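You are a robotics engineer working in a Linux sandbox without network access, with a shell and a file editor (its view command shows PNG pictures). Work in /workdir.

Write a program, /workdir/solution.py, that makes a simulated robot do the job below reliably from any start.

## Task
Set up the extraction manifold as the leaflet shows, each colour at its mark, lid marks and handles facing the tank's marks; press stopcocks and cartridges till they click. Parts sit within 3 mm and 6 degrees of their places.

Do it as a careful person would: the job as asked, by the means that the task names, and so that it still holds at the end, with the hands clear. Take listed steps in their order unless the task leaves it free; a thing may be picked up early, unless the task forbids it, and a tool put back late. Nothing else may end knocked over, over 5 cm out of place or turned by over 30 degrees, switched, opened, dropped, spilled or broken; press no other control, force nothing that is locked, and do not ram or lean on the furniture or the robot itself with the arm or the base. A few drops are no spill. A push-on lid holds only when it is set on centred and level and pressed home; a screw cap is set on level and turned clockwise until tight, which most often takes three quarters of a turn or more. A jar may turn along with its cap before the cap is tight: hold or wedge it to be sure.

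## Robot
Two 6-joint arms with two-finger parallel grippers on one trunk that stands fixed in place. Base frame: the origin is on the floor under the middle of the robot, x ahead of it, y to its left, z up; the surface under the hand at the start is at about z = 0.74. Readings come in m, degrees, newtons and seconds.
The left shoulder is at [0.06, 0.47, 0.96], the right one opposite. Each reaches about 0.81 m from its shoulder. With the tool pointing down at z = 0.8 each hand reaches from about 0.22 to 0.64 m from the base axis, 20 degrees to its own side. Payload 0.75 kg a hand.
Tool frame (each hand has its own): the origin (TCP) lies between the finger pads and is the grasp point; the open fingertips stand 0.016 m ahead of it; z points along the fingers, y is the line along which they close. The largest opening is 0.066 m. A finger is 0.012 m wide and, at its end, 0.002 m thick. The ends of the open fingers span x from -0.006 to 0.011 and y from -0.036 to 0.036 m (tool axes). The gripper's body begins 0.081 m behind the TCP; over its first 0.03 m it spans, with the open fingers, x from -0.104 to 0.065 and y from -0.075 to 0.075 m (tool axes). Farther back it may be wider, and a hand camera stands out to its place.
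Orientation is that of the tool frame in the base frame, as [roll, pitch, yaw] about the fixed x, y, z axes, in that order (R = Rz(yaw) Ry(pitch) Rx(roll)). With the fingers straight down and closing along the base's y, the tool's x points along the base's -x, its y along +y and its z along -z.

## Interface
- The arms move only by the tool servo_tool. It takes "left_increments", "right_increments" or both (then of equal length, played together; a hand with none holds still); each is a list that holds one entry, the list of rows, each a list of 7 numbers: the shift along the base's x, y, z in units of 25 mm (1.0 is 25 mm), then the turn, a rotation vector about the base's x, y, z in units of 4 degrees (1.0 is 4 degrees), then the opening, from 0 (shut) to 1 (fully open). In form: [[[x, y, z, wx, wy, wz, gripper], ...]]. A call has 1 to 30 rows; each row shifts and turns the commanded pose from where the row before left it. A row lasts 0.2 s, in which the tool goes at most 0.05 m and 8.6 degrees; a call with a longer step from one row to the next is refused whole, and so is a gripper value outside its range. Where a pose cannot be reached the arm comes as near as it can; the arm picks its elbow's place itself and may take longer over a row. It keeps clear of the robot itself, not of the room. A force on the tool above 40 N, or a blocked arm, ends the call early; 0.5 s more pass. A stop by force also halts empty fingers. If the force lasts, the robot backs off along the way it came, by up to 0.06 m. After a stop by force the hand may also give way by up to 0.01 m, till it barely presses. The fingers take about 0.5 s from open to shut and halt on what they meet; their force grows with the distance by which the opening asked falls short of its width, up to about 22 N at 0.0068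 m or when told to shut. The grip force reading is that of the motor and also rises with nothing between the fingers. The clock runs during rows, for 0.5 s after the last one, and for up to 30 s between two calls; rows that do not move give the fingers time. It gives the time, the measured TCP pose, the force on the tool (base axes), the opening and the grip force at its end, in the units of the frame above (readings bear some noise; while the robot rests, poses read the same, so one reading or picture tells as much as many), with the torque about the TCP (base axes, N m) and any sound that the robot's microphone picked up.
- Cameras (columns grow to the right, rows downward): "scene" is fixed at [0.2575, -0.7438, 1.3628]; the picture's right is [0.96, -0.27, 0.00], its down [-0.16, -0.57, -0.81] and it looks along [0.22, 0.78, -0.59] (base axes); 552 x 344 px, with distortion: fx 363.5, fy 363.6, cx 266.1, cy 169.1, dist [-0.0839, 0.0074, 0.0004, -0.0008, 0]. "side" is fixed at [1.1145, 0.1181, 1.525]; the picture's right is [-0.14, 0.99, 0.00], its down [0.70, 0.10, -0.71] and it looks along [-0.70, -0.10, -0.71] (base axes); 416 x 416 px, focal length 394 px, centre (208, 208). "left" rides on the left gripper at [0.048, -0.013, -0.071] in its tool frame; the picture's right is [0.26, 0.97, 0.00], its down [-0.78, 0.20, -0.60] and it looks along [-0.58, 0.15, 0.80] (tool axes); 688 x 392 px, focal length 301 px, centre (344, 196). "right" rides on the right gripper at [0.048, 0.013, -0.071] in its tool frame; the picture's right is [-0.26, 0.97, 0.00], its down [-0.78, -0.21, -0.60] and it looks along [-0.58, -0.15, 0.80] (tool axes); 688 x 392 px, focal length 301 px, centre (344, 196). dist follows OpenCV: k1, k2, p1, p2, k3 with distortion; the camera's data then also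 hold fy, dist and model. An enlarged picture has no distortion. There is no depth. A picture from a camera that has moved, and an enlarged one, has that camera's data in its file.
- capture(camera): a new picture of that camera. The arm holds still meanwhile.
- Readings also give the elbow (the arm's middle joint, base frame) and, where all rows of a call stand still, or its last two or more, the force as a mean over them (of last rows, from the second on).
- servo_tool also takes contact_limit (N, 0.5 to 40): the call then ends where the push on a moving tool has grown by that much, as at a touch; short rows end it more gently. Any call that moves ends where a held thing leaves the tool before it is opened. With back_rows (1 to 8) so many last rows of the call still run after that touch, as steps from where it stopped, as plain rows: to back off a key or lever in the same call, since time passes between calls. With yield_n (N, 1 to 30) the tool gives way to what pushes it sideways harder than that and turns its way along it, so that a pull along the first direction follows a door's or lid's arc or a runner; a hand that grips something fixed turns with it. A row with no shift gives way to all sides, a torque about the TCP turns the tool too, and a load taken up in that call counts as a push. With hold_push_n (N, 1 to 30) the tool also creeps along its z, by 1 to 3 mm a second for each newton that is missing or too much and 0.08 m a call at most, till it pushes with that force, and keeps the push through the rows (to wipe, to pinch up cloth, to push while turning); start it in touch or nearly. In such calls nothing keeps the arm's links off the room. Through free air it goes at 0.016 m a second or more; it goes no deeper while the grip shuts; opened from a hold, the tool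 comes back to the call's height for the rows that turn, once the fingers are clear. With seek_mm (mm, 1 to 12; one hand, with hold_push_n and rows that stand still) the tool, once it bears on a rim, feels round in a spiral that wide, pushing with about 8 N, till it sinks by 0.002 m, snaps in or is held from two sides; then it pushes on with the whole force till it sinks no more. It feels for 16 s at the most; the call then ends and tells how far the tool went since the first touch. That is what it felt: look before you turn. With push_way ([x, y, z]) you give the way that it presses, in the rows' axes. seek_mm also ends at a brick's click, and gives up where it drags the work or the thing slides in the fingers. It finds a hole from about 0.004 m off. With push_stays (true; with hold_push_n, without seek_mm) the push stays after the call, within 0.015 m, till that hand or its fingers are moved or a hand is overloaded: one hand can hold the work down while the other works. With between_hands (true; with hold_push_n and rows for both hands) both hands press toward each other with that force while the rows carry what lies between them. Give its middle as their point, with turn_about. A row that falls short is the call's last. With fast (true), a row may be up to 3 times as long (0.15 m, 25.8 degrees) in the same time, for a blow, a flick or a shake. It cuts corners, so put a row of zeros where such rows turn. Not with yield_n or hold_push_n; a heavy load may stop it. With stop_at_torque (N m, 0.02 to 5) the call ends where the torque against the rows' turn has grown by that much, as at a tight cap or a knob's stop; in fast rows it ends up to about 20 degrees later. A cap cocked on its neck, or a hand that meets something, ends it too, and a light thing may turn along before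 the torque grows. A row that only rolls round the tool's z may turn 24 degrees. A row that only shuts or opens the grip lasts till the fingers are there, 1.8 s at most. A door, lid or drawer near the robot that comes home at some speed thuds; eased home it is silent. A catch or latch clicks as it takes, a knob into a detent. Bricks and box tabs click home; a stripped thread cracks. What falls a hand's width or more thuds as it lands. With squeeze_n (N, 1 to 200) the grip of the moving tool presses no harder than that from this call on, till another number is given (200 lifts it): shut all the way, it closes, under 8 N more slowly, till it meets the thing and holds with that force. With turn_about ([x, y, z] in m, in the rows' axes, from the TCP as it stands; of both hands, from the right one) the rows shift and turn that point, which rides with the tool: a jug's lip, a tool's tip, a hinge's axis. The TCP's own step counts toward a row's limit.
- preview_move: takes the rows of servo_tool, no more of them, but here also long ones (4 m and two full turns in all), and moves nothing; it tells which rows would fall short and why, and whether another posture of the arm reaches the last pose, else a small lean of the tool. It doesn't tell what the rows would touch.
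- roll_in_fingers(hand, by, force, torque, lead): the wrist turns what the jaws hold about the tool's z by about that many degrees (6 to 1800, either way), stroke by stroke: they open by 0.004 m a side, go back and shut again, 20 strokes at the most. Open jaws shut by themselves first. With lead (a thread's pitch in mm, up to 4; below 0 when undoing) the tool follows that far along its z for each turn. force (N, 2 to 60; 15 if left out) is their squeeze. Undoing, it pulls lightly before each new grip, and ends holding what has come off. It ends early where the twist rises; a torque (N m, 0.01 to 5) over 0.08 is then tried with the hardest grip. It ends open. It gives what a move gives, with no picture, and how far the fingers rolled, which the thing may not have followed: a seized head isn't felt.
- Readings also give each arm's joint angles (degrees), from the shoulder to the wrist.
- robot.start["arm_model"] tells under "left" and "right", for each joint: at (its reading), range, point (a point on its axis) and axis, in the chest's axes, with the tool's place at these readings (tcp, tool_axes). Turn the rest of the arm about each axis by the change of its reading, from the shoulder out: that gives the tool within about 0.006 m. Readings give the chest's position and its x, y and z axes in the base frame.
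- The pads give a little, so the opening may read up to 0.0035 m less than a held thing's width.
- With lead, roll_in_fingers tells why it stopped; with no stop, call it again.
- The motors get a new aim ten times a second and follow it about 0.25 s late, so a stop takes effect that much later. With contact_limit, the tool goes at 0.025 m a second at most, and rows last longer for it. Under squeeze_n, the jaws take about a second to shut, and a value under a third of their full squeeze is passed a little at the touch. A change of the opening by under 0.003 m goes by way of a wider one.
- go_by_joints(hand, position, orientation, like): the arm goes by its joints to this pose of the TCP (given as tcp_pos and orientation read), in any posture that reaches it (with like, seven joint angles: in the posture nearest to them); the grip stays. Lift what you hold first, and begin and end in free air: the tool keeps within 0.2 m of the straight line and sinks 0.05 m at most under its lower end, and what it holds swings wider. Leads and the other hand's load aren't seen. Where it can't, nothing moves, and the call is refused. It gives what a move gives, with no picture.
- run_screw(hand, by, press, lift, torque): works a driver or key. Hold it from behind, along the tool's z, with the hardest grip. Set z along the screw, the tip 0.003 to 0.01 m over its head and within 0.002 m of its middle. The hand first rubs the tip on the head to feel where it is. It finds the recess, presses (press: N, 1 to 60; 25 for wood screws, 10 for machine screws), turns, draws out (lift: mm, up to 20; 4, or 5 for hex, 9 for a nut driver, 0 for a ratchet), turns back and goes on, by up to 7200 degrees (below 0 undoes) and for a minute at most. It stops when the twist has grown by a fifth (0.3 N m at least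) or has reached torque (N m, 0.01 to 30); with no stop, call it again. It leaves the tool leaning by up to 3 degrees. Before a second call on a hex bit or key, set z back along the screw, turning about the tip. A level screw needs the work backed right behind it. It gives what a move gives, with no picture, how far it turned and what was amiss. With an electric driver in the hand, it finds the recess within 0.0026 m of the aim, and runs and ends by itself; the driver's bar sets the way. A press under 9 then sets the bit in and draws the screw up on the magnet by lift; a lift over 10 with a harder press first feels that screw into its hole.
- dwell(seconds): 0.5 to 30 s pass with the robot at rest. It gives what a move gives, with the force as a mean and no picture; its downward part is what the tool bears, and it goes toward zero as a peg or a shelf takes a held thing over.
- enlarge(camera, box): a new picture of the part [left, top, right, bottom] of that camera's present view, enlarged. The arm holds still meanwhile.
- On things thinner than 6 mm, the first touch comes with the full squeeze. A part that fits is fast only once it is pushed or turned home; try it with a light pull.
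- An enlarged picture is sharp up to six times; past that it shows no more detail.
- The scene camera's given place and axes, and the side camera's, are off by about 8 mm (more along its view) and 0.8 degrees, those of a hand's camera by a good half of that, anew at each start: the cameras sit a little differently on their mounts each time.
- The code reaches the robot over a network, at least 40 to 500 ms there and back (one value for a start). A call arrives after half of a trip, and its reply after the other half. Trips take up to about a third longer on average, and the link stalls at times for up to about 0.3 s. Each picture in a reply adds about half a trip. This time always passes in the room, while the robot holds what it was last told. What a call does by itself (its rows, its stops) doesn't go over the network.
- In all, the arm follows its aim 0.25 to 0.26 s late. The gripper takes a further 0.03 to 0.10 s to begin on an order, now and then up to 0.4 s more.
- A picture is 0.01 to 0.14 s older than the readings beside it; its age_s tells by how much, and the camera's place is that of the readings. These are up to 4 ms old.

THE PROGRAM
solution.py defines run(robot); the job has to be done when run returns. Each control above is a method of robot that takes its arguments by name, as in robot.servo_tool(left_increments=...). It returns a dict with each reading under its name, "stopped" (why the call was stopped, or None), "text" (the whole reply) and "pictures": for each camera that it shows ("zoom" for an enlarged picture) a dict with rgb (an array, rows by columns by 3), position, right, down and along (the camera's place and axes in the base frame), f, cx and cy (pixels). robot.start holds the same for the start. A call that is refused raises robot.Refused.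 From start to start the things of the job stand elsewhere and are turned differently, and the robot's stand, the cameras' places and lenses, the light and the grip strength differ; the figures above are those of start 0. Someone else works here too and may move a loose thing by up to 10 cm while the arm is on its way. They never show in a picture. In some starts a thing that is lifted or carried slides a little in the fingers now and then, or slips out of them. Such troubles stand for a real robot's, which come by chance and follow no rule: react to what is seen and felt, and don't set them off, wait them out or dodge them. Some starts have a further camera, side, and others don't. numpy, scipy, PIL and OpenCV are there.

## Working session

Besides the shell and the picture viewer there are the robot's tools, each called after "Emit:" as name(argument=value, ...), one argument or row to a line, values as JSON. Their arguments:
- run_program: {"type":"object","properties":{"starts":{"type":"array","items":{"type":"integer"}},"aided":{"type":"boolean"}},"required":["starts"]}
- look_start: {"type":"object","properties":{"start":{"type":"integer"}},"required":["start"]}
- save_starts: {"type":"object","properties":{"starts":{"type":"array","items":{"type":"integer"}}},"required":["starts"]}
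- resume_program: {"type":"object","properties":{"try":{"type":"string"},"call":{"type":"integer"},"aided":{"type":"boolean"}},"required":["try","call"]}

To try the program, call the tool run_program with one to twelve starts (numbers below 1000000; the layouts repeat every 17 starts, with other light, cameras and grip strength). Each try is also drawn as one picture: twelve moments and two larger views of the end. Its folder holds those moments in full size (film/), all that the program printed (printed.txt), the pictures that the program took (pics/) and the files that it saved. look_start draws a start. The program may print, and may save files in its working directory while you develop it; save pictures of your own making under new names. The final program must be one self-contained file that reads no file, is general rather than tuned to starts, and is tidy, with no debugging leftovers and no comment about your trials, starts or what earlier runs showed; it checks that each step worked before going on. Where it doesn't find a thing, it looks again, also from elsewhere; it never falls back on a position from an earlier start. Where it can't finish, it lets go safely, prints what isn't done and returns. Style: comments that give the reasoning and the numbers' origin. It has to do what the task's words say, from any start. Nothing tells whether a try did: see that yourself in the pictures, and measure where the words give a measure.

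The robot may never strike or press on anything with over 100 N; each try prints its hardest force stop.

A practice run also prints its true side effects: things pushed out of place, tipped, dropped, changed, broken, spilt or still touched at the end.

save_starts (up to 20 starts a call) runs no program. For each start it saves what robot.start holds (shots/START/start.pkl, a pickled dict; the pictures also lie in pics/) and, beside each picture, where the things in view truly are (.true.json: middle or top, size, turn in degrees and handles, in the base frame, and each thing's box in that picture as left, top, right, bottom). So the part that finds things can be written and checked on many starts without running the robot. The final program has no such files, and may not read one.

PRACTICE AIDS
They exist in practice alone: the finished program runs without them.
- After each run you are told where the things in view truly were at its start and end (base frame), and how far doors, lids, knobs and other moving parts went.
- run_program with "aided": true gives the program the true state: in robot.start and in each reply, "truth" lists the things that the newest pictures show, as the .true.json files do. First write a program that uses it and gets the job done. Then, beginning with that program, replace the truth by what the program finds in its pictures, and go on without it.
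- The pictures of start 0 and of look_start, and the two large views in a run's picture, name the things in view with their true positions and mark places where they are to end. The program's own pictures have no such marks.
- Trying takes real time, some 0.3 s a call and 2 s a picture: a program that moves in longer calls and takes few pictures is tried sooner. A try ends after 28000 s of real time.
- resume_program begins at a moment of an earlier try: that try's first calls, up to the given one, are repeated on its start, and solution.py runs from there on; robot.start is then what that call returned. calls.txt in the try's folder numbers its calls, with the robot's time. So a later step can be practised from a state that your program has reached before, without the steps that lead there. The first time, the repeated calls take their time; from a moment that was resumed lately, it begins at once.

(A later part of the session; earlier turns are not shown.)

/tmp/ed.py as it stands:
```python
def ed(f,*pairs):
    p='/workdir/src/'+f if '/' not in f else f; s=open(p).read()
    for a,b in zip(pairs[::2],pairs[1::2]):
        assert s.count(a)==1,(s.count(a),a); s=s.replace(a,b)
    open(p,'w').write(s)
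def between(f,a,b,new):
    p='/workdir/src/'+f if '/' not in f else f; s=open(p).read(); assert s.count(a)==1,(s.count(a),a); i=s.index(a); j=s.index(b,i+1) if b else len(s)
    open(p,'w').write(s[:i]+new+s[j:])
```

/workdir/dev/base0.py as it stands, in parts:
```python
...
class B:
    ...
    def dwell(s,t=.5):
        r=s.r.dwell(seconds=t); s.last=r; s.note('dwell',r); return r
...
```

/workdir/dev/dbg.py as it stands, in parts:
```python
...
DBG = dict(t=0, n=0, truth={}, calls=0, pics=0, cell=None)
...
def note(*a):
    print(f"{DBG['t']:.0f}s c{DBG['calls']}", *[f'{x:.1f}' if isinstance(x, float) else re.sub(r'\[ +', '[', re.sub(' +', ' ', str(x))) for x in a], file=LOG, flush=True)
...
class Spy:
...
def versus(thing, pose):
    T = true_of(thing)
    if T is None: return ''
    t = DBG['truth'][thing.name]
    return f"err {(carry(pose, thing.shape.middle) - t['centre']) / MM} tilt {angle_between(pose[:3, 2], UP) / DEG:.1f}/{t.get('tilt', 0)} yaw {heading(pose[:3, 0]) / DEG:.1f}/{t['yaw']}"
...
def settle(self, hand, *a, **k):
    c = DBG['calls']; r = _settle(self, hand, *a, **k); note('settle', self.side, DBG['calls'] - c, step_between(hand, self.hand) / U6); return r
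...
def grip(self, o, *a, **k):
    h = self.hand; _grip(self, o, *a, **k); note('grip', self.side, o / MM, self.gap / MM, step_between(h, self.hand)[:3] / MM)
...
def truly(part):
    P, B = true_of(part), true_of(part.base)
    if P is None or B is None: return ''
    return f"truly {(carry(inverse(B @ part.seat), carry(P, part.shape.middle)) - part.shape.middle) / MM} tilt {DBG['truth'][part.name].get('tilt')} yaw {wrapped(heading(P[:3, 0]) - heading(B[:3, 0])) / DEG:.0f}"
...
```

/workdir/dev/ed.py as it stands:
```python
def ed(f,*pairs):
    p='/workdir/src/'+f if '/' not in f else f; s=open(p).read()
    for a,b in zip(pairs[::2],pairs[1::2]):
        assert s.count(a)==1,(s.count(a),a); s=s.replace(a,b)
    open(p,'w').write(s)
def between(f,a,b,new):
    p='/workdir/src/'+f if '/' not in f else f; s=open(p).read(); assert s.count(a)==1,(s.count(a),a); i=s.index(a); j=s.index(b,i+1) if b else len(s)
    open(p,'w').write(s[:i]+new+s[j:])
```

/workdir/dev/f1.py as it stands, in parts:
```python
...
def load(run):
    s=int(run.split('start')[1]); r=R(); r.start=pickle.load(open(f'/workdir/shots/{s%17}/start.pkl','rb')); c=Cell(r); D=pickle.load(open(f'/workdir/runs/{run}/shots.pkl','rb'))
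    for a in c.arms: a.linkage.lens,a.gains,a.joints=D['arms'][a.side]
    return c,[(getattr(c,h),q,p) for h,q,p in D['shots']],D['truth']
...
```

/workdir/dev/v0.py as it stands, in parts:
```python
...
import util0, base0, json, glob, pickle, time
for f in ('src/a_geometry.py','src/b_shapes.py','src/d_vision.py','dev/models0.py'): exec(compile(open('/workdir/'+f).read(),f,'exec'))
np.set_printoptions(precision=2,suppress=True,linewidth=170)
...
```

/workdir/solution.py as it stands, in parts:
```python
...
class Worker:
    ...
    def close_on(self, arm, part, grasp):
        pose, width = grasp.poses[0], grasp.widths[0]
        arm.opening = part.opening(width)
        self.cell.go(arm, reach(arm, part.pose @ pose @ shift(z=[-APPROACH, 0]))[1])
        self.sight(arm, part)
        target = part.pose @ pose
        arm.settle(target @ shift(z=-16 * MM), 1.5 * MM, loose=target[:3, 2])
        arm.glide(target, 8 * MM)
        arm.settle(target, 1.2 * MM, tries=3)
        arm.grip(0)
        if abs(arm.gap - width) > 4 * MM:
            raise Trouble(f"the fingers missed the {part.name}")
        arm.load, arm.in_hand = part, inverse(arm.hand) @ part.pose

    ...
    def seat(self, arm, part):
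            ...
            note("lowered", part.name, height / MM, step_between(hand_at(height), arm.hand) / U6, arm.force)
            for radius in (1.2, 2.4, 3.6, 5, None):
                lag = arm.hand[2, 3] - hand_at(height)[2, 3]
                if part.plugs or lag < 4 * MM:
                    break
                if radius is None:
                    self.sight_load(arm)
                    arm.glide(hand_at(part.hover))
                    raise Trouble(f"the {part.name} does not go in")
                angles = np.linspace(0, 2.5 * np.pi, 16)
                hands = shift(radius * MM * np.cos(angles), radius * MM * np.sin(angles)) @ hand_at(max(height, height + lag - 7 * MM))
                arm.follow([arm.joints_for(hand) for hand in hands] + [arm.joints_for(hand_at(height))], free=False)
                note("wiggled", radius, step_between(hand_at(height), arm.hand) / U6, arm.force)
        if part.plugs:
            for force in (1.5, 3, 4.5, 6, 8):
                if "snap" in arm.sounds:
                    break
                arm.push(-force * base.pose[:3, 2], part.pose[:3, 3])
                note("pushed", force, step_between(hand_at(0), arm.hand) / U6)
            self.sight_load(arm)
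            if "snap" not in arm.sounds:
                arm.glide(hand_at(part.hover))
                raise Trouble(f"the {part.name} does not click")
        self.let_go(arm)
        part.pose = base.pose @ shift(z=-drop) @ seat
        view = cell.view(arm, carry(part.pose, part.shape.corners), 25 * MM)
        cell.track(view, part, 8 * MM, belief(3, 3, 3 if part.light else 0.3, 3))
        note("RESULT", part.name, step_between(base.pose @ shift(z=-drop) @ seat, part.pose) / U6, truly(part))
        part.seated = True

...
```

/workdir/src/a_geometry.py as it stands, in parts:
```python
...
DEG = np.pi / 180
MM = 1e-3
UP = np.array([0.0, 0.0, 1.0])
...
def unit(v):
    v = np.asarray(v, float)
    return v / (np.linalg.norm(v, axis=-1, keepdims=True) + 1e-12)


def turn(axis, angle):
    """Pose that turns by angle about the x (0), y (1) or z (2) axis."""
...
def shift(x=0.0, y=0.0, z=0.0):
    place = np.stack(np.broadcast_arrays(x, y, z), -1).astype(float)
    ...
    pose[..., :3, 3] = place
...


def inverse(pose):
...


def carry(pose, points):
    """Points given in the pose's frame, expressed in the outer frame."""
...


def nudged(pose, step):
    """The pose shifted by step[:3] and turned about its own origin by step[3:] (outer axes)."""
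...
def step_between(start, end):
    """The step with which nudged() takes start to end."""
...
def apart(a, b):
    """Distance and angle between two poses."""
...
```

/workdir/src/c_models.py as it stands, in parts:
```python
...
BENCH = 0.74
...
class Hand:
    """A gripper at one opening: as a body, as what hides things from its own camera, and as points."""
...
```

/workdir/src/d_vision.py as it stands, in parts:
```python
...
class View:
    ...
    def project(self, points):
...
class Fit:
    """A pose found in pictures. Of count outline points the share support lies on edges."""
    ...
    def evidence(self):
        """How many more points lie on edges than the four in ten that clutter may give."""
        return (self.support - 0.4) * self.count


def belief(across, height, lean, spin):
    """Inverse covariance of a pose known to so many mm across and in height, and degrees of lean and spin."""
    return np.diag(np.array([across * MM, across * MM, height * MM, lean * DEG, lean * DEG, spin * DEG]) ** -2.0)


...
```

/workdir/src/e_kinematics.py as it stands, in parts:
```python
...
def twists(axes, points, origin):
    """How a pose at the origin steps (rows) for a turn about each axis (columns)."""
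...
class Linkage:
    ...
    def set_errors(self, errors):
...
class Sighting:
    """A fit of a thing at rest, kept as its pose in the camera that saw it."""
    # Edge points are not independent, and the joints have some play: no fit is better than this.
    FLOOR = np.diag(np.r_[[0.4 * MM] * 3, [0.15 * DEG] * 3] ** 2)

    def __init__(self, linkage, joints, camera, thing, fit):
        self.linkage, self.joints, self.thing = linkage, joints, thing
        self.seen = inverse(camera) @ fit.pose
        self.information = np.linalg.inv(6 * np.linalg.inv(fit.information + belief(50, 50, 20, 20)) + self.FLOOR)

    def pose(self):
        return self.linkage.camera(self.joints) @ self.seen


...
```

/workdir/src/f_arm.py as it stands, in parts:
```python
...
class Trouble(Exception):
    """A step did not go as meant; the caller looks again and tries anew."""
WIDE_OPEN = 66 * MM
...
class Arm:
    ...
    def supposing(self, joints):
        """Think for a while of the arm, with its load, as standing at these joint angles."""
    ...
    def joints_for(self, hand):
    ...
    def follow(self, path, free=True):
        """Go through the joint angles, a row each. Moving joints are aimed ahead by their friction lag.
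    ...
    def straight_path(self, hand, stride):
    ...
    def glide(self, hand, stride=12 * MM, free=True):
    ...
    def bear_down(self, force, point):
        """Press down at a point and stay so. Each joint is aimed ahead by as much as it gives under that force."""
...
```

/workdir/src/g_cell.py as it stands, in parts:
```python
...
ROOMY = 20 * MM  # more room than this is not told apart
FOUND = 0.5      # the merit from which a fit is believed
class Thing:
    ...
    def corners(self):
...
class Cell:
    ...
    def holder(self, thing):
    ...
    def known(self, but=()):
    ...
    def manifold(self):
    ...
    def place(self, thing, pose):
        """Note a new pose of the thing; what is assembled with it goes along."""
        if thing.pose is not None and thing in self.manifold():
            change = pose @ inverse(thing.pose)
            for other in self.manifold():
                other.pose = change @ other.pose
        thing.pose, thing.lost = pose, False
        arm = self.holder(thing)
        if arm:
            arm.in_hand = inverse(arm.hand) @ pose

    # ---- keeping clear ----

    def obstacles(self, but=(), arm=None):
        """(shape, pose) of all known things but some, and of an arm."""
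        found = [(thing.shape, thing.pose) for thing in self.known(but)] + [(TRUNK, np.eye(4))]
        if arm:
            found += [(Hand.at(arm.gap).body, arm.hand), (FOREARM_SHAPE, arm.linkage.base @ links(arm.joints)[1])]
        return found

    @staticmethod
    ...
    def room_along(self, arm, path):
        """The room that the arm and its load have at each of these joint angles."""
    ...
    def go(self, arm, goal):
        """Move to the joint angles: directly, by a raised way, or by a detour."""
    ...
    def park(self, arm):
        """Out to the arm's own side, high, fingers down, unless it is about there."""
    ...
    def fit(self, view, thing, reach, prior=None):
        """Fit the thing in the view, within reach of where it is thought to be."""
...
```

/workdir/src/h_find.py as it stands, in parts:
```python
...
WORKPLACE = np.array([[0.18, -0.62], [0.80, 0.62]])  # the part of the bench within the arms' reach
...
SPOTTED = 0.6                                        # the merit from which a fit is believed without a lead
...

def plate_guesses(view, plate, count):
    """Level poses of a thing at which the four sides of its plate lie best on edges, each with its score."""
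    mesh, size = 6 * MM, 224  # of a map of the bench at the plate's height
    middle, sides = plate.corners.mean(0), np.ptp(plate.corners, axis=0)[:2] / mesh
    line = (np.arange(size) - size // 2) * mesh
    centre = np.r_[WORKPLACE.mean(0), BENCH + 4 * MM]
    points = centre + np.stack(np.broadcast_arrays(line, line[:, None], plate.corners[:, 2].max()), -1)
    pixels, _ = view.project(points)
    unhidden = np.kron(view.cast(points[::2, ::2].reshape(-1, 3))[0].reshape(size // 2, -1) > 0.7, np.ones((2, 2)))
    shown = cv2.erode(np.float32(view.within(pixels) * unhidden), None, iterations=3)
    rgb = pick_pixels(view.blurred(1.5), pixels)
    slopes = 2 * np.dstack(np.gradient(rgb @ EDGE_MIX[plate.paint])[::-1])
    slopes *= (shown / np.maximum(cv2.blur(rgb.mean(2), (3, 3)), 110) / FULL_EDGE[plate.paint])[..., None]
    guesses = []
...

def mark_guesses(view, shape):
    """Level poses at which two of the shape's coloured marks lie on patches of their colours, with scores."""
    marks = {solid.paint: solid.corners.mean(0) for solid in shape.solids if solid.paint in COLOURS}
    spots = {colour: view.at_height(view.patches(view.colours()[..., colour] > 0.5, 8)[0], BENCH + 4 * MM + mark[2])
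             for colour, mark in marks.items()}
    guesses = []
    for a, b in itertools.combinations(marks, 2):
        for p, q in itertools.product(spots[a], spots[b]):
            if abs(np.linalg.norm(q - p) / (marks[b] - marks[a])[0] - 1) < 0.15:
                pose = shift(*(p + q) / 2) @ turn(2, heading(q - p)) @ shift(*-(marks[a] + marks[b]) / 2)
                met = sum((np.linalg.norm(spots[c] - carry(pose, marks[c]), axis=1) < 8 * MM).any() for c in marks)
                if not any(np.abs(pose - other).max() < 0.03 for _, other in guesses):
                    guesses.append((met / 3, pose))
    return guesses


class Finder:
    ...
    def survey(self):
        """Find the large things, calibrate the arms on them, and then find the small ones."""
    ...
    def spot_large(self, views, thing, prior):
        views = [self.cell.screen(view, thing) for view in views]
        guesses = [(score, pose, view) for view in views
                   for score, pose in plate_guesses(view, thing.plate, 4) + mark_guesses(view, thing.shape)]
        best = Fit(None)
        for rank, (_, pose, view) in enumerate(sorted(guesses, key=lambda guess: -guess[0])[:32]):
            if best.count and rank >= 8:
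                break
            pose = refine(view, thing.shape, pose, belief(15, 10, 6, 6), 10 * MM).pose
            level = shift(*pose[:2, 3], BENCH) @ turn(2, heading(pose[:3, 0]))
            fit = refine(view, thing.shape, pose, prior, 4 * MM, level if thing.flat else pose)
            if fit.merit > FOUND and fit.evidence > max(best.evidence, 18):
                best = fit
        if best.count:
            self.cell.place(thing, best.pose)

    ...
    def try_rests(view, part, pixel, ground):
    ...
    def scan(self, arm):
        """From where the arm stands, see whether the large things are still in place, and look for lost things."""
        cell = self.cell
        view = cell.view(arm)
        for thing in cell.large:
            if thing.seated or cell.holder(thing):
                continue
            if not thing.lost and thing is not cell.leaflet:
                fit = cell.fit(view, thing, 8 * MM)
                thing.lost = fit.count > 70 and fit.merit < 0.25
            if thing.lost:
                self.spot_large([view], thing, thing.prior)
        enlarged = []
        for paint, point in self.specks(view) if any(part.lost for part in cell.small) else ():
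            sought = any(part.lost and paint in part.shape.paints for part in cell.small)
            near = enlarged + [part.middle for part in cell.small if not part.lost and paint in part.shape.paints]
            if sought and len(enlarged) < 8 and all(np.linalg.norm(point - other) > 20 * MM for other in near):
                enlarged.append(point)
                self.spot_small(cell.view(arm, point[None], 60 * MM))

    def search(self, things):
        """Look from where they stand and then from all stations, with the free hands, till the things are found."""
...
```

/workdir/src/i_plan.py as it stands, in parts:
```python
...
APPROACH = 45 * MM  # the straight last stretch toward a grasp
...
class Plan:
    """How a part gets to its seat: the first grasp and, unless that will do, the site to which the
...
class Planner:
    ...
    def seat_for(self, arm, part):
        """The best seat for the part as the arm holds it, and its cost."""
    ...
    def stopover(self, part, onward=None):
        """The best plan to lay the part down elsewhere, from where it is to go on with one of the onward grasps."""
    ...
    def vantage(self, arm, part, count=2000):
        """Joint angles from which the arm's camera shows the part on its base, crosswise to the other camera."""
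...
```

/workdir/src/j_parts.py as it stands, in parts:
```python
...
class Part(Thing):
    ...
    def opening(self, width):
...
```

View /tmp/a.png

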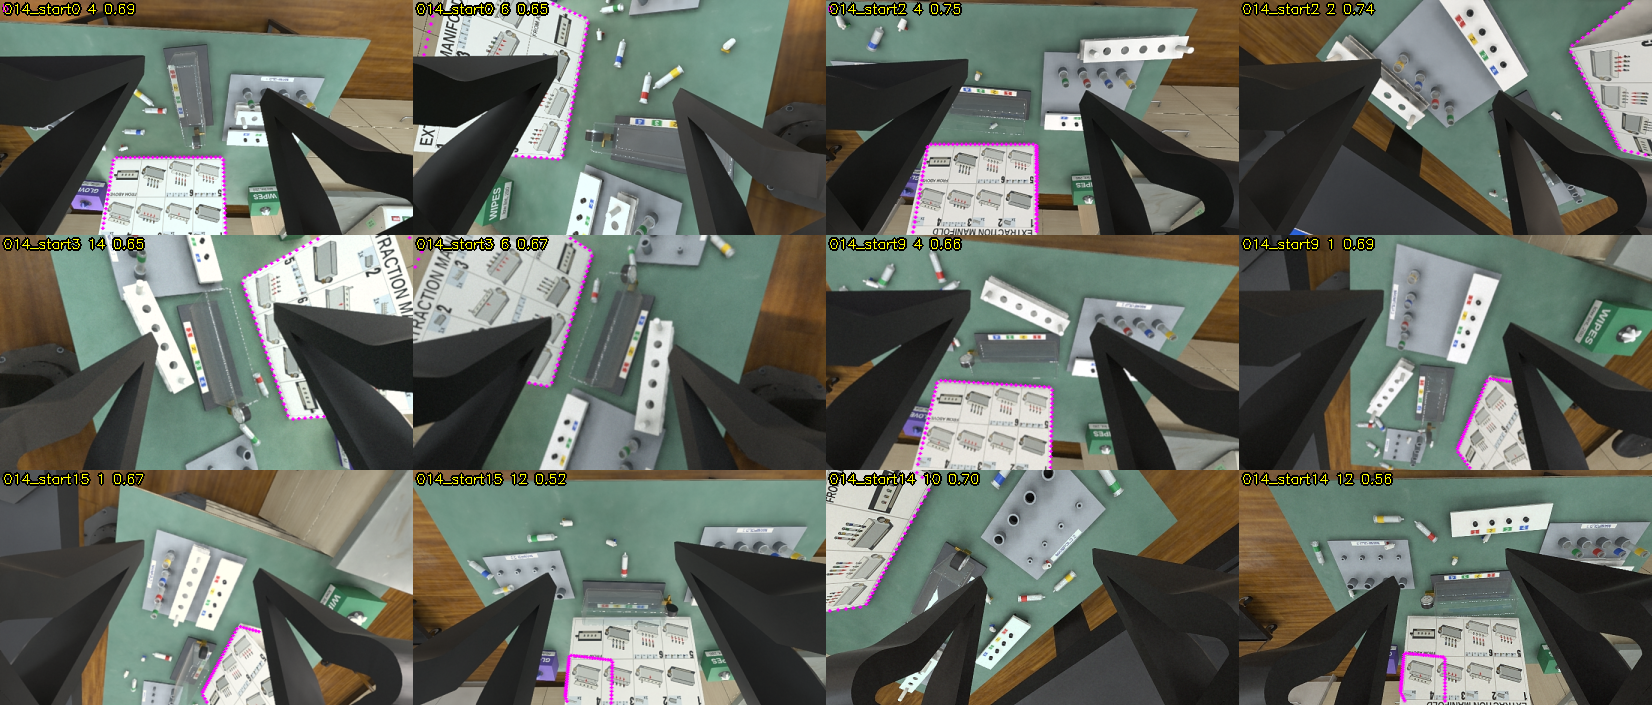

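```bash
cd /workdir/dev; cat > /tmp/e.py <<'E'
from ed import *
ed('h_find.py',
'''        best = Fit(None)
        for rank,''','''        # Of the leaflet a picture seldom shows more than one corner, but that clearly.
        best, merit, evidence = (Fit(None), SPOTTED, 9) if thing is self.cell.leaflet else (Fit(None), FOUND, 18)
        for rank,''',
'''if fit.merit > FOUND and fit.evidence > max(best.evidence, 18):''','''if fit.merit > merit and fit.evidence > max(best.evidence, evidence):''')
E
python3 - < /tmp/e.py; cd ..; grep -E "RESULT|lowered|pushed|wiggled|plan|grip|TEXT|settle" runs/012_start16/log.txt | cut -c1-170 | head -70; sed -n 1,12p runs/012_start16/calls.txt | cut -c1-200
```

```text
1 3.5 s servo_tool
2 6.0 s servo_tool
3 10.1 s servo_tool
4 14.7 s servo_tool
5 14.9 s enlarge
6 17.3 s servo_tool
7 19.1 s servo_tool
8 20.7 s servo_tool
9 22.3 s servo_tool
10 24.0 s servo_tool
11 25.5 s servo_tool
12 28.7 s servo_tool
```

```bash
cd /workdir; cat > src/k_steps.py <<'E'
# ------------------------------------------------------------------------------------------
# Taking, passing on and letting go.
# ------------------------------------------------------------------------------------------

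EMPTY = 4 * MM  # shut fingers that read less than this hold none of the parts


def held_prior(arm):
    """How well a held part's pose is known: the pads centre it, but it may slide and swing between them."""
    frame = np.kron(np.eye(2), arm.hand[:3, :3])
    return frame @ np.diag(np.r_[np.array([3, 1, 3]) * MM, np.array([4, 10, 4]) * DEG] ** -2.0) @ frame.T


class Handler:
    def __init__(self, cell, finder):
        self.cell, self.finder = cell, finder

    def sight(self, arm, part):
        """A close look at the part; tells whether it lay about as thought."""
        cell, before = self.cell, part.pose
        view = cell.view(arm, part.corners, 15 * MM)
        fit = cell.fit(view, part, 15 * MM, belief(6, 6, 6, 6) if cell.holder(part) else None)
        if part.light and not cell.holder(part) and fit.merit < 0.72:
            tint = carry(part.pose, part.tint)
            other = self.finder.try_rests(view, part, view.project(tint)[0], part.corners[:, 2].min())
            fit = other if other.merit > max(SPOTTED, fit.merit + 0.08) else fit
        if fit.support < 0.55 or fit.merit < 0.4:
            if not cell.holder(part):
                cell.lose(part)
            raise Trouble(f"the {part.name} is not where it was thought to be")
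        cell.place(part, fit.pose)
        distance, angle = apart(before @ shift(*part.shape.middle), part.pose @ shift(*part.shape.middle))
        return distance < 9 * MM and angle < 10 * DEG

    def sight_load(self, arm):
        """See how the part sits in the fingers; tells whether the picture bears that out."""
        cell, part = self.cell, arm.load
        if arm.gap < EMPTY:
            raise Trouble(f"the {part.name} has slipped out")
        view = cell.view(arm, part.corners, 12 * MM)
        fit = cell.fit(view, part, 7 * MM, held_prior(arm))
        if fit.support < 0.7:
            held = arm.in_hand
            for swing in (15, -15, 30, -30, 50, -50):
                cell.place(part, arm.hand @ turn(1, swing * DEG) @ held)
                other = cell.fit(view, part, 10 * MM, held_prior(arm))
                fit = other if other.merit > FOUND and other.evidence > fit.evidence + 3 else fit
            cell.place(part, arm.hand @ held)
        if fit.merit > 0.4:
            cell.place(part, fit.pose)
        return fit.merit > 0.4 or fit.count < 25

    def close_on(self, arm, part, grasp):
        """Grip the part; does not, and says so, if a close look shows that the grasp needs planning anew."""
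        pose, width = grasp.poses[0], grasp.widths[0]
        arm.opening = part.opening(width)
        self.cell.go(arm, arm.joints_for(part.pose @ pose @ shift(z=-APPROACH)))
        if not self.sight(arm, part):
            return False
        target = part.pose @ pose
        arm.settle(target @ shift(z=-16 * MM), 1.5 * MM, loose=target[:3, 2])
        arm.glide(target, 8 * MM)
        arm.settle(target, 1.2 * MM, tries=3)
        arm.grip(0)
        if arm.gap < max(EMPTY, width / 2):
            raise Trouble(f"the fingers missed the {part.name}")
        off_centre = (inverse(arm.hand) @ target)[1, 3]
        arm.load, arm.in_hand = part, shift(y=-off_centre) @ inverse(arm.hand) @ part.pose
        return True

    def pick(self, arm, part, grasp):
        other = self.cell.other(arm)
        self.cell.park(other)
        self.finder.scan(other)
        if part.lost or not self.close_on(arm, part, grasp):
            return False
        arm.glide(shift(z=part.lift) @ arm.hand)
        return True

    def hand_over(self, part, plan):
        cell, giver, taker = self.cell, plan.arm, self.cell.other(plan.arm)
        offer = giver.joints_for(plan.site @ plan.grasp.poses[0])
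        if cell.room_along(giver, offer[None])[0] < ROOMY:
            cell.park(taker)
        cell.go(giver, offer)
        if not self.close_on(taker, part, plan.next_grasp):
            return False
        self.let_go(giver)
        self.withdraw(giver)
        cell.park(giver)
        return True

    def lay_down(self, arm, site):
        part, hand = arm.load, site @ inverse(arm.in_hand)
        self.cell.park(self.cell.other(arm))
        self.cell.go(arm, arm.joints_for(shift(z=part.lift) @ hand))
        arm.settle(shift(z=12 * MM) @ hand, 2 * MM)
        arm.glide(hand, 6 * MM, free=False)
        self.let_go(arm)
        self.withdraw(arm)
        self.sight(arm, part)

    @staticmethod
    def let_go(arm):
        part, arm.load = arm.load, None
        arm.grip(part.opening(arm.gap + 1 * MM))

    def withdraw(self, arm):
        """Back out by the roomiest of the straight ways between backward and upward."""
        ways = []
        for share, length in itertools.product(np.linspace(0, 1, 5), (APPROACH, APPROACH / 2)):
            way = unit(share * UP - (1 - share) * arm.hand[:3, 2] + 1e-3)
            with contextlib.suppress(Trouble):
                path = arm.straight_path(shift(*way * length) @ arm.hand, 9 * MM)
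                room = self.cell.room_along(arm, path)
                ways.append((3 * room.min() + room.mean() + 0.1 * length, path))
        if ways:
            arm.follow(max(ways, key=lambda way: way[0])[1])

    def get_clear(self):
        """After trouble: note what has been lost from the fingers, and back both hands into the open."""
        cell = self.cell
        for arm in sorted(cell.arms, key=lambda arm: bool(arm.load)):
            arm.grip(0 if arm.load else min(arm.gap + 10 * MM * (arm.opening == 0), WIDE_OPEN))
            if arm.load and arm.gap < EMPTY:
                cell.lose(arm.load)
                arm.load.pose, arm.load = None, None
                arm.grip(10 * MM)
            for _ in range(3):
                if cell.room_along(arm, arm.joints[None])[0] < ROOMY / 2:
                    self.withdraw(arm)


# ------------------------------------------------------------------------------------------
# Setting a part into its seat. The holes leave about a millimetre, and the arm lands no better
# than that. So both cameras watch, and a part that lands on a rim is lifted and set down again:
# rubbing it in would drag the tank along.
# ------------------------------------------------------------------------------------------

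class Fitter:
    def __init__(self, handler, planner, arm):
        self.cell, self.handler, self.planner = handler.cell, handler, planner
        self.arm, self.watcher, self.part = arm, handler.cell.other(arm), arm.load
        seat = planner.seat_for(arm, self.part)[0]
        self.drop = seat[2, 3] - self.part.seat[2, 3]
        self.seat = shift(z=-self.drop) @ seat

    def at(self, height):
        return self.part.base.pose @ shift(z=height) @ self.seat

    def hand_at(self, height):
        return self.at(height) @ inverse(self.arm.in_hand)

    def offsets(self):
        """How far each point of the part's foot is from its place when seated."""
        return carry(self.part.pose, self.part.foot) - carry(self.at(0), self.part.foot)

    def take_places(self):
        """The watcher goes first and makes sure of the base; then the part is brought over it."""
        cell, arm, part = self.cell, self.arm, self.part
        hover, rim, bottom = [arm.joints_for(self.hand_at(h)) for h in (part.hover, part.catches[0], self.drop)]
        self.watcher.opening = WIDE_OPEN
        cell.park(self.watcher)
        self.handler.finder.scan(self.watcher)
        if part.base.lost:
            raise Trouble("the tank is not where it was")
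        cell.go(arm, arm.joints_for(self.hand_at(part.hover)))
        with arm.supposing(rim):
            vantages = self.planner.vantage(self.watcher, part)
        for joints in vantages[:12]:
            with self.watcher.supposing(joints):
                room = cell.room(carry(arm.linkage.hand(np.array([hover, bottom])), Hand.at(arm.gap).points), 7 * MM,
                                 cell.obstacles(cell.known(), self.watcher), bench=False)
            with contextlib.suppress(Trouble):
                if room.min() >= ROOMY:
                    return cell.go(self.watcher, joints)

    def measure(self, reach=6 * MM):
        """Find the part and what it goes into in both cameras, and from that where the one is from the other."""
        cell, arm, part = self.cell, self.arm, self.part
        guides = [part.base] + [t for t in cell.stopcocks if t.seated and part.plugs and t.colour == part.colour]
        zone = np.r_[part.corners, carry(self.at(0), part.shape.corners)]
        zone = zone if part.light else np.r_[zone, carry(part.base.pose, part.base.plate.corners)]
        views = [cell.view(looker, zone, reach + 14 * MM) for looker in (arm, self.watcher)]
        origin = part.pose[:3, 3]
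        prior = held_prior(arm) if arm.load else belief(4, 6, 4, 4)

        def moved(step):
            return nudged(shift(*origin), step) @ shift(*-origin)

        # Unknown are the steps, about the part's foot, of the part, its base and the watcher's picture of both.
        for slack in (reach, 2 * MM):
            information, pull, seen = block_diag(prior, belief(10, 3, 0.3, 3), belief(5, 4, 0.4, 0.6)), np.zeros(18), []
            for view, thing in itertools.product(views, [part] + guides):
                watched = view.arm is not arm
                loose = belief(5, 5, 6, 8) if thing is part else belief(8, 4, 0.6, 3)
                fit = cell.fit(view, thing, slack * (1 + 0.5 * watched), prior if thing is part and not watched else loose)
                if fit.support > 0.52 and fit.merit > 0.38:
                    rates = np.c_[np.eye(6, 3), twists(np.eye(3), origin, fit.pose[:3, 3])]
                    rates = np.hstack([rates * (thing is part), rates * (thing is not part), rates * watched])
                    weighted = rates.T @ fit.trust(0.15 * MM)
                    information += weighted @ rates
                    pull += weighted @ step_between(thing.pose, fit.pose)
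                    seen.append(thing)
            steps = np.linalg.solve(information, pull).reshape(3, 6)
            cell.place(part, moved(steps[0]) @ part.pose)
            cell.place(part.base, moved(steps[1]) @ part.base.pose)
            views[1].pose = moved(-steps[2]) @ views[1].pose
        if not any(guide in seen for guide in guides):
            cell.lose(part.base)
            raise Trouble(f"the {part.base.name} is not where it was")
        return part in seen

    def poise(self, height, tolerance):
        self.arm.settle(self.hand_at(height), tolerance, carry(self.arm.in_hand, self.part.foot), UP, tries=6)

    def enter(self, catch, first):
        """Bring the part's edge past the rim that it meets at this height."""
        arm, part = self.arm, self.part
        depth = max(catch - 7 * MM, self.drop - 1 * MM)
        aside = np.zeros(2)
        for peck in range(12):
            if peck or first:
                if peck % 3 == 0:
                    self.poise(catch + 4 * MM, 1.5 * MM)
                    self.measure()
                    aside *= 0.5
                self.poise(catch + 3 * MM, 0.8 * MM)
            arm.glide(shift(*aside) @ self.hand_at(depth), 5 * MM, free=False)
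            if not part.light:  # a long part swings in the fingers, so the hand does not feel its end catch
                self.measure()
            if self.offsets()[:, 2].max() < (catch + depth) / 2 + 0.5 * MM or self.clicked():
                return
            aside = np.clip(aside - 0.5 * self.offsets()[:, :2].mean(0), -2 * MM, 2 * MM)
        raise Trouble(f"the {part.name} does not go in")

    def clicked(self):
        """Whether as many clicks stand as there are plugs in, with this one."""
        return self.part.plugs and self.cell.clicks > sum(part.plugs for part in self.cell.manifold())

    def press(self):
        """Press harder and harder till it clicks, and open while still bearing down: the least pull undoes it."""
        arm, part = self.arm, self.part
        for _ in range(3):
            for force in (2, 4, 7, 11, 16):
                arm.bear_down(force, part.pose[:3, 3])
                if self.clicked():
                    break
            else:
                raise Trouble(f"the {part.name} does not click")
            arm.bear_down(2.5, part.pose[:3, 3])
            self.handler.let_go(arm)
            if self.clicked():
                return
            arm.glide(self.hand_at(0), free=False)
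            arm.grip(0)
            arm.load = part
        raise Trouble(f"the {part.name} does not stay clicked")

    def fit_in(self):
        cell, arm, part = self.cell, self.arm, self.part
        self.take_places()
        if not self.measure(15 * MM):
            raise Trouble(f"the {part.name} has shifted in the fingers")
        for catch in part.catches[part.catches > self.drop + 3 * MM]:
            self.enter(catch, catch == part.catches[0])
        if part.plugs:
            self.press()
        else:
            arm.glide(self.hand_at(self.drop - 1 * MM), 5 * MM, free=False)
            self.handler.let_go(arm)
        cell.place(part, self.at(0))
        self.handler.withdraw(arm)
        if not self.measure(8 * MM):
            cell.lose(part)
            raise Trouble(f"the {part.name} is not in its place")
        offsets = np.abs(self.offsets())
        if offsets[:, 2].max() > 3 * MM or offsets[:, :2].max() > 4.5 * MM:
            raise Trouble(f"the {part.name} does not sit right")
        if part.light:
            part.pose = self.at(0)
        part.seated = True


# ------------------------------------------------------------------------------------------
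# The job.
# ------------------------------------------------------------------------------------------

class Job:
    def __init__(self, robot):
        self.cell = Cell(robot)
        self.finder, self.planner = Finder(self.cell), Planner(self.cell)
        self.handler = Handler(self.cell, self.finder)

    def advance(self, part):
        """Take the part one move nearer to its seat."""
        cell, handler = self.cell, self.handler
        self.finder.search([part, part.base])
        if part.lost or part.base.lost:
            raise Trouble(f"the {(part if part.lost else part.base).name} is nowhere to be seen")
        plan = self.planner.plan(part)
        if not plan < Plan():
            raise Trouble(f"there is no way to take the {part.name} to its place")
        if plan.arm.load is not part:
            gripped = handler.pick(plan.arm, part, plan.grasp)
        elif plan.next_grasp:
            gripped = handler.hand_over(part, plan)
        elif plan.site is not None:
            gripped = handler.lay_down(plan.arm, plan.site)
        else:
            gripped = Fitter(handler, self.planner, plan.arm).fit_in()
        if gripped and not handler.sight_load(cell.holder(part)):
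            self.put_aside(part)

    def put_aside(self, part):
        plan = self.planner.stopover(part)
        if not plan < Plan():
            raise Trouble(f"there is no room to lay the {part.name} down")
        self.handler.lay_down(plan.arm, plan.site)

    def install(self, part):
        troubles = 0
        for _ in range(16):
            try:
                self.advance(part)
            except Trouble as trouble:
                print(f"{part.name}: {trouble}")
                troubles += 1
                self.recover(part, give_up=troubles % 3 == 0)
            if part.seated or troubles == 6:
                break
        if not part.seated:
            self.recover(part, give_up=True)

    def recover(self, part, give_up):
        for _ in range(3):
            with contextlib.suppress(Trouble):
                self.handler.get_clear()
                arm = self.cell.holder(part)
                if arm and (not self.handler.sight_load(arm) or give_up):
                    self.put_aside(part)
                return

    def run(self):
        cell = self.cell
        self.finder.survey()
        for step in ([cell.rack], cell.tubes, [cell.lid], cell.stopcocks, cell.cartridges):
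            for part in step * 2:
                if not part.seated:
                    self.install(part)
            if not all(part.seated for part in step):
                break
        for arm in cell.arms:
            cell.park(arm)


E
cd dev; cat > /tmp/e.py <<'E'
from ed import *
ed('d_vision.py','''        return (self.support - 0.4) * self.count
''','''        return (self.support - 0.4) * self.count

    def trust(self, least):
        """Inverse covariance of the pose. Edge points are not independent, and no fit is better than least."""
        floor = np.diag(np.r_[[least] * 3, [0.15 * DEG] * 3] ** 2)
        return np.linalg.inv(6 * np.linalg.inv(self.information + belief(50, 50, 20, 20)) + floor)
''')
ed('e_kinematics.py','''    # Edge points are not independent, and the joints have some play: no fit is better than this.
    FLOOR = np.diag(np.r_[[0.4 * MM] * 3, [0.15 * DEG] * 3] ** 2)
''','','''np.linalg.inv(6 * np.linalg.inv(fit.information + belief(50, 50, 20, 20)) + self.FLOOR)''','''fit.trust(0.4 * MM)  # the joints have that much play''')
ed('g_cell.py','''                other.pose = change @ other.pose
''','''                other.pose, other.lost = change @ other.pose, False
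''','''    # ---- keeping clear ----
''','''    def lose(self, thing):
        for other in self.manifold() if thing in self.manifold() else [thing]:
            other.lost = True

    @property
    def clicks(self):
        return self.left.clicks + self.right.clicks

    # ---- keeping clear ----
''')
ed('h_find.py','def plate_guesses(view, plate, count):','def plate_guesses(view, plate, ground, count=4):',
'np.r_[WORKPLACE.mean(0), BENCH + 4 * MM]','np.r_[WORKPLACE.mean(0), ground]',
'def mark_guesses(view, shape):','def mark_guesses(view, shape, ground):','BENCH + 4 * MM + mark[2])','ground + mark[2])',
'''        guesses = [(score, pose, view) for view in views
                   for score, pose in plate_guesses(view, thing.plate, 4) + mark_guesses(view, thing.shape)]
''','''        ground = thing.pose[2, 3] if thing.seated else BENCH + 4 * MM
        guesses = [(score, pose, view) for view in views
                   for score, pose in plate_guesses(view, thing.plate, ground) + mark_guesses(view, thing.shape, ground)]
''',
'''            if thing.seated or cell.holder(thing):
                continue
''','''            covered = (thing is cell.rack and thing.seated) or (thing is cell.tank and cell.lid.seated)
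            if covered or cell.holder(thing):
                continue
''','''                thing.lost = fit.count > 70 and fit.merit < 0.25
''','''                if fit.count > 70 and fit.merit < 0.25:
                    cell.lose(thing)
''')
E
python3 - < /tmp/e.py
cat > aid3.py <<'E'
def _wrap(cls, name, before=None, after=None):
    f = getattr(cls, name)
    def g(self, *a, **k):
        if before: note(*before(self, *a))
        t = time.process_time(); r = f(self, *a, **k)
        if after: note(*after(self, r, *a), *([f'cpu {time.process_time() - t:.0f}'] if time.process_time() - t > 2 else []))
        return r
    setattr(cls, name, g)
def _off(s): o = s.offsets() / MM; return f"off {o.mean(0)} zmax {o[:, 2].max():.1f} ang {step_between(s.at(0), s.part.pose)[3:] / DEG}"
_wrap(Planner, 'plan', after=lambda s, r, p: ('PLAN', p.name, r, '' if r.site is None else r.site[:3, 3] / MM))
_wrap(Planner, 'vantage', after=lambda s, r, *a: ('vantage', len(r)))
_wrap(Fitter, 'measure', after=lambda s, r, *a: ('MEASURE', r, _off(s), truly(s.part)))
_wrap(Fitter, 'clicked', after=lambda s, r: ('clicked', r, _off(s)))
_wrap(Fitter, 'enter', after=lambda s, r, c, *a: ('ENTERED', c / MM, _off(s)))
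_wrap(Arm, 'bear_down', before=lambda s, f, p: ('bear', f))
_wrap(Job, 'install', after=lambda s, r, p: ('RESULT', p.name, p.seated, truly(p)))
_wrap(Job, 'recover', before=lambda s, *a: ('TROUBLE', sys.exc_info()[1]))
_wrap(Cell, 'lose', before=lambda s, t: ('LOSE', t.name, sys._getframe(2).f_code.co_name))
_install = Job.install
def install_(self, part):
    c = self.cell
    pickle.dump(dict(arms=[(a.linkage.errors, a.linkage.lens, a.gains, a.aim, a.opening, a.clicks, a.mount, a.wide) for a in c.arms], things=[(t.pose, t.lost, t.seated) for t in c.large + c.small], truth=DBG['truth'], calls=DBG['calls']), open(f"state_{DBG['calls']}.pkl", 'wb'))
    note('INSTALL', part.name)
    if part.name == os.environ.get('STOP', globals().get('STOP')) or DBG['calls'] > globals().get('MAXCALLS', 2500): raise SystemExit
    _install(self, part)
Job.install = install_
_survey = Finder.survey
def survey_(self):
    c = self.cell
    if not globals().get('STATE'):
        _survey(self)
        for t in c.large + c.small: note('SURVEY', t.name, 'LOST' if t.lost else versus(t, t.pose))
        return
    d = pickle.load(open(STATE, 'rb')); DBG['truth'] = d['truth']; DBG['calls'] = d['calls']
    for a, (e, *rest) in zip(c.arms, d['arms']): a.linkage.set_errors(e); a.linkage.lens, a.gains, a.aim, a.opening, a.clicks, a.mount, a.wide = rest
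    for t, s in zip(c.large + c.small, d['things']): t.pose, t.lost, t.seated = s
Finder.survey = survey_
def run(robot):
    if globals().get('STATE') and 'left_joint angles' not in robot.start: robot.start.update({k: v for k, v in robot.dwell(seconds=0.5).items() if k != 'pictures'})
    robot = Spy(robot); t0 = time.time(); job = Job(robot); cell = job.cell
    try: job.run()
    except SystemExit: pass
    except Exception: note(traceback.format_exc()); print(traceback.format_exc()[-400:])
    print('seated', sum(t.seated for t in cell.known()), 'clicks', cell.clicks, DBG['calls'], DBG['pics'], round(time.time() - t0), round(time.process_time()), __import__("resource").getrusage(0).ru_maxrss // 1024)
E
cd ..; echo "STOP='lid'; MAXCALLS=500" > /tmp/opt.py; ./mk.sh dev/dbg.py dev/aid3.py /tmp/opt.py
```

```text
(no output)
```

Emit:
run_program(
  starts=[1,10],
  aided=true,
)

```text
start 1: the program ran to its end; ended at 435 s after 251 calls; force stops 0; side effects: none; picture: runs/015_start1/film.png
truly, at the start (base frame, m): glass manifold tank middle [0.475, -0.016, 0.795], turned -77.0 degrees; white tube rack middle [0.425, 0.3, 0.793], turned -90.0 degrees; manifold lid middle [0.507, 0.3, 0.768], turned -90.0 degrees; red collection tube middle [0.35, 0.274, 0.789], turned -90.0 degrees; yellow collection tube middle [0.35, 0.378, 0.789], turned -90.0 degrees; green collection tube middle [0.35, 0.222, 0.789], turned -90.0 degrees; blue collection tube middle [0.35, 0.326, 0.789], turned -90.0 degrees; red stopcock middle [0.298, -0.365, 0.75], turned -105.0 degrees; red extraction cartridge middle [0.55, -0.309, 0.749], turned 164.0 degrees; yellow stopcock middle [0.612, -0.103, 0.75], turned 145.0 degrees; yellow extraction cartridge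 middle [0.496, -0.404, 0.756], turned -162.0 degrees; green stopcock middle [0.454, -0.275, 0.757], turned 96.0 degrees; green extraction cartridge middle [0.319, -0.084, 0.749], turned 146.0 degrees; blue stopcock middle [0.259, -0.334, 0.75], turned -126.0 degrees; blue extraction cartridge middle [0.339, 0.013, 0.749], turned -162.0 degrees; manifold tube board middle [0.425, 0.3, 0.756], turned -90.0 degrees
truly, at the end (base frame, m): glass manifold tank middle [0.475, -0.016, 0.795], turned -77.0 degrees; white tube rack middle [0.471, -0.003, 0.801], turned -77.0 degrees; manifold lid middle [0.507, 0.3, 0.768], turned -90.0 degrees; red collection tube middle [0.486, -0.06, 0.801], turned 147.0 degrees; yellow collection tube middle [0.476, -0.022, 0.801], turned -124.0 degrees; green collection tube middle [0.467, 0.018, 0.801], turned -121.0 degrees; blue collection tube middle [0.457, 0.055, 0.801], turned -51.0 degrees; red stopcock middle [0.298, -0.365, 0.75], turned -105.0 degrees; red extraction cartridge middle [0.55, -0.309, 0.749], turned 164.0 degrees; yellow stopcock middle [0.612, -0.103, 0.75], turned 145.0 degrees; yellow extraction cartridge middle [0.496, -0.404, 0.756], turned -162.0 degrees; green stopcock middle [0.454, -0.275, 0.757], turned 96.0 degrees; green extraction cartridge middle [0.319, -0.084, 0.749], turned 146.0 degrees; blue stopcock middle [0.259, -0.334, 0.75], turned -126.0 degrees; blue extraction cartridge middle [0.339, 0.013, 0.749], turned -162.0 degrees; manifold tube board middle [0.425, 0.3, 0.756], turned -90.0 degrees
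seated 5 clicks 0 251 121 748 62 366

start 10: the program ran to its end; ended at 464 s after 245 calls; force stops 0; side effects: none; picture: runs/015_start10/film.png
truly, at the start (base frame, m): glass manifold tank middle [0.361, 0.04, 0.795], turned -68.0 degrees; white tube rack middle [0.375, 0.35, 0.793], turned -90.0 degrees; manifold lid middle [0.457, 0.35, 0.768], turned -90.0 degrees; red collection tube middle [0.3, 0.324, 0.789], turned -90.0 degrees; yellow collection tube middle [0.3, 0.428, 0.789], turned -90.0 degrees; green collection tube middle [0.3, 0.272, 0.789], turned -90.0 degrees; blue collection tube middle [0.3, 0.376, 0.789], turned -90.0 degrees; red stopcock middle [0.52, -0.276, 0.75], turned 3.0 degrees; red extraction cartridge middle [0.303, -0.424, 0.749], turned -123.0 degrees; yellow stopcock middle [0.307, -0.194, 0.757], turned 112.0 degrees; yellow extraction cartridge middle [0.529, -0.399, 0.749], turned 18.0 degrees; green stopcock middle [0.371, -0.36, 0.757], turned 32.0 degrees; green extraction cartridge middle [0.358, -0.406, 0.749], turned 84.0 degrees; blue stopcock middle [0.283, -0.123, 0.747], turned 88.0 degrees; blue extraction cartridge middle [0.495, 0.091, 0.749], turned 9.0 degrees; manifold tube board middle [0.375, 0.35, 0.756], turned -90.0 degrees
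truly, at the end (base frame, m): glass manifold tank middle [0.361, 0.04, 0.795], turned -68.0 degrees; white tube rack middle [0.355, 0.052, 0.801], turned -68.0 degrees; manifold lid middle [0.457, 0.35, 0.768], turned -90.0 degrees; red collection tube middle [0.378, -0.003, 0.801], turned -55.0 degrees; yellow collection tube middle [0.363, 0.035, 0.801], turned -66.0 degrees; green collection tube middle [0.348, 0.071, 0.801], turned -21.0 degrees; blue collection tube middle [0.332, 0.108, 0.801], turned -65.0 degrees; red stopcock middle [0.52, -0.276, 0.75], turned 3.0 degrees; red extraction cartridge middle [0.303, -0.424, 0.749], turned -123.0 degrees; yellow stopcock middle [0.307, -0.194, 0.757], turned 112.0 degrees; yellow extraction cartridge middle [0.529, -0.399, 0.749], turned 18.0 degrees; green stopcock middle [0.371, -0.36, 0.757], turned 32.0 degrees; green extraction cartridge middle [0.358, -0.406, 0.749], turned 84.0 degrees; blue stopcock middle [0.283, -0.123, 0.747], turned 88.0 degrees; blue extraction cartridge middle [0.495, 0.091, 0.749], turned 9.0 degrees; manifold tube board middle [0.375, 0.35, 0.756], turned -90.0 degrees
seated 5 clicks 0 245 106 778 70 366
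```

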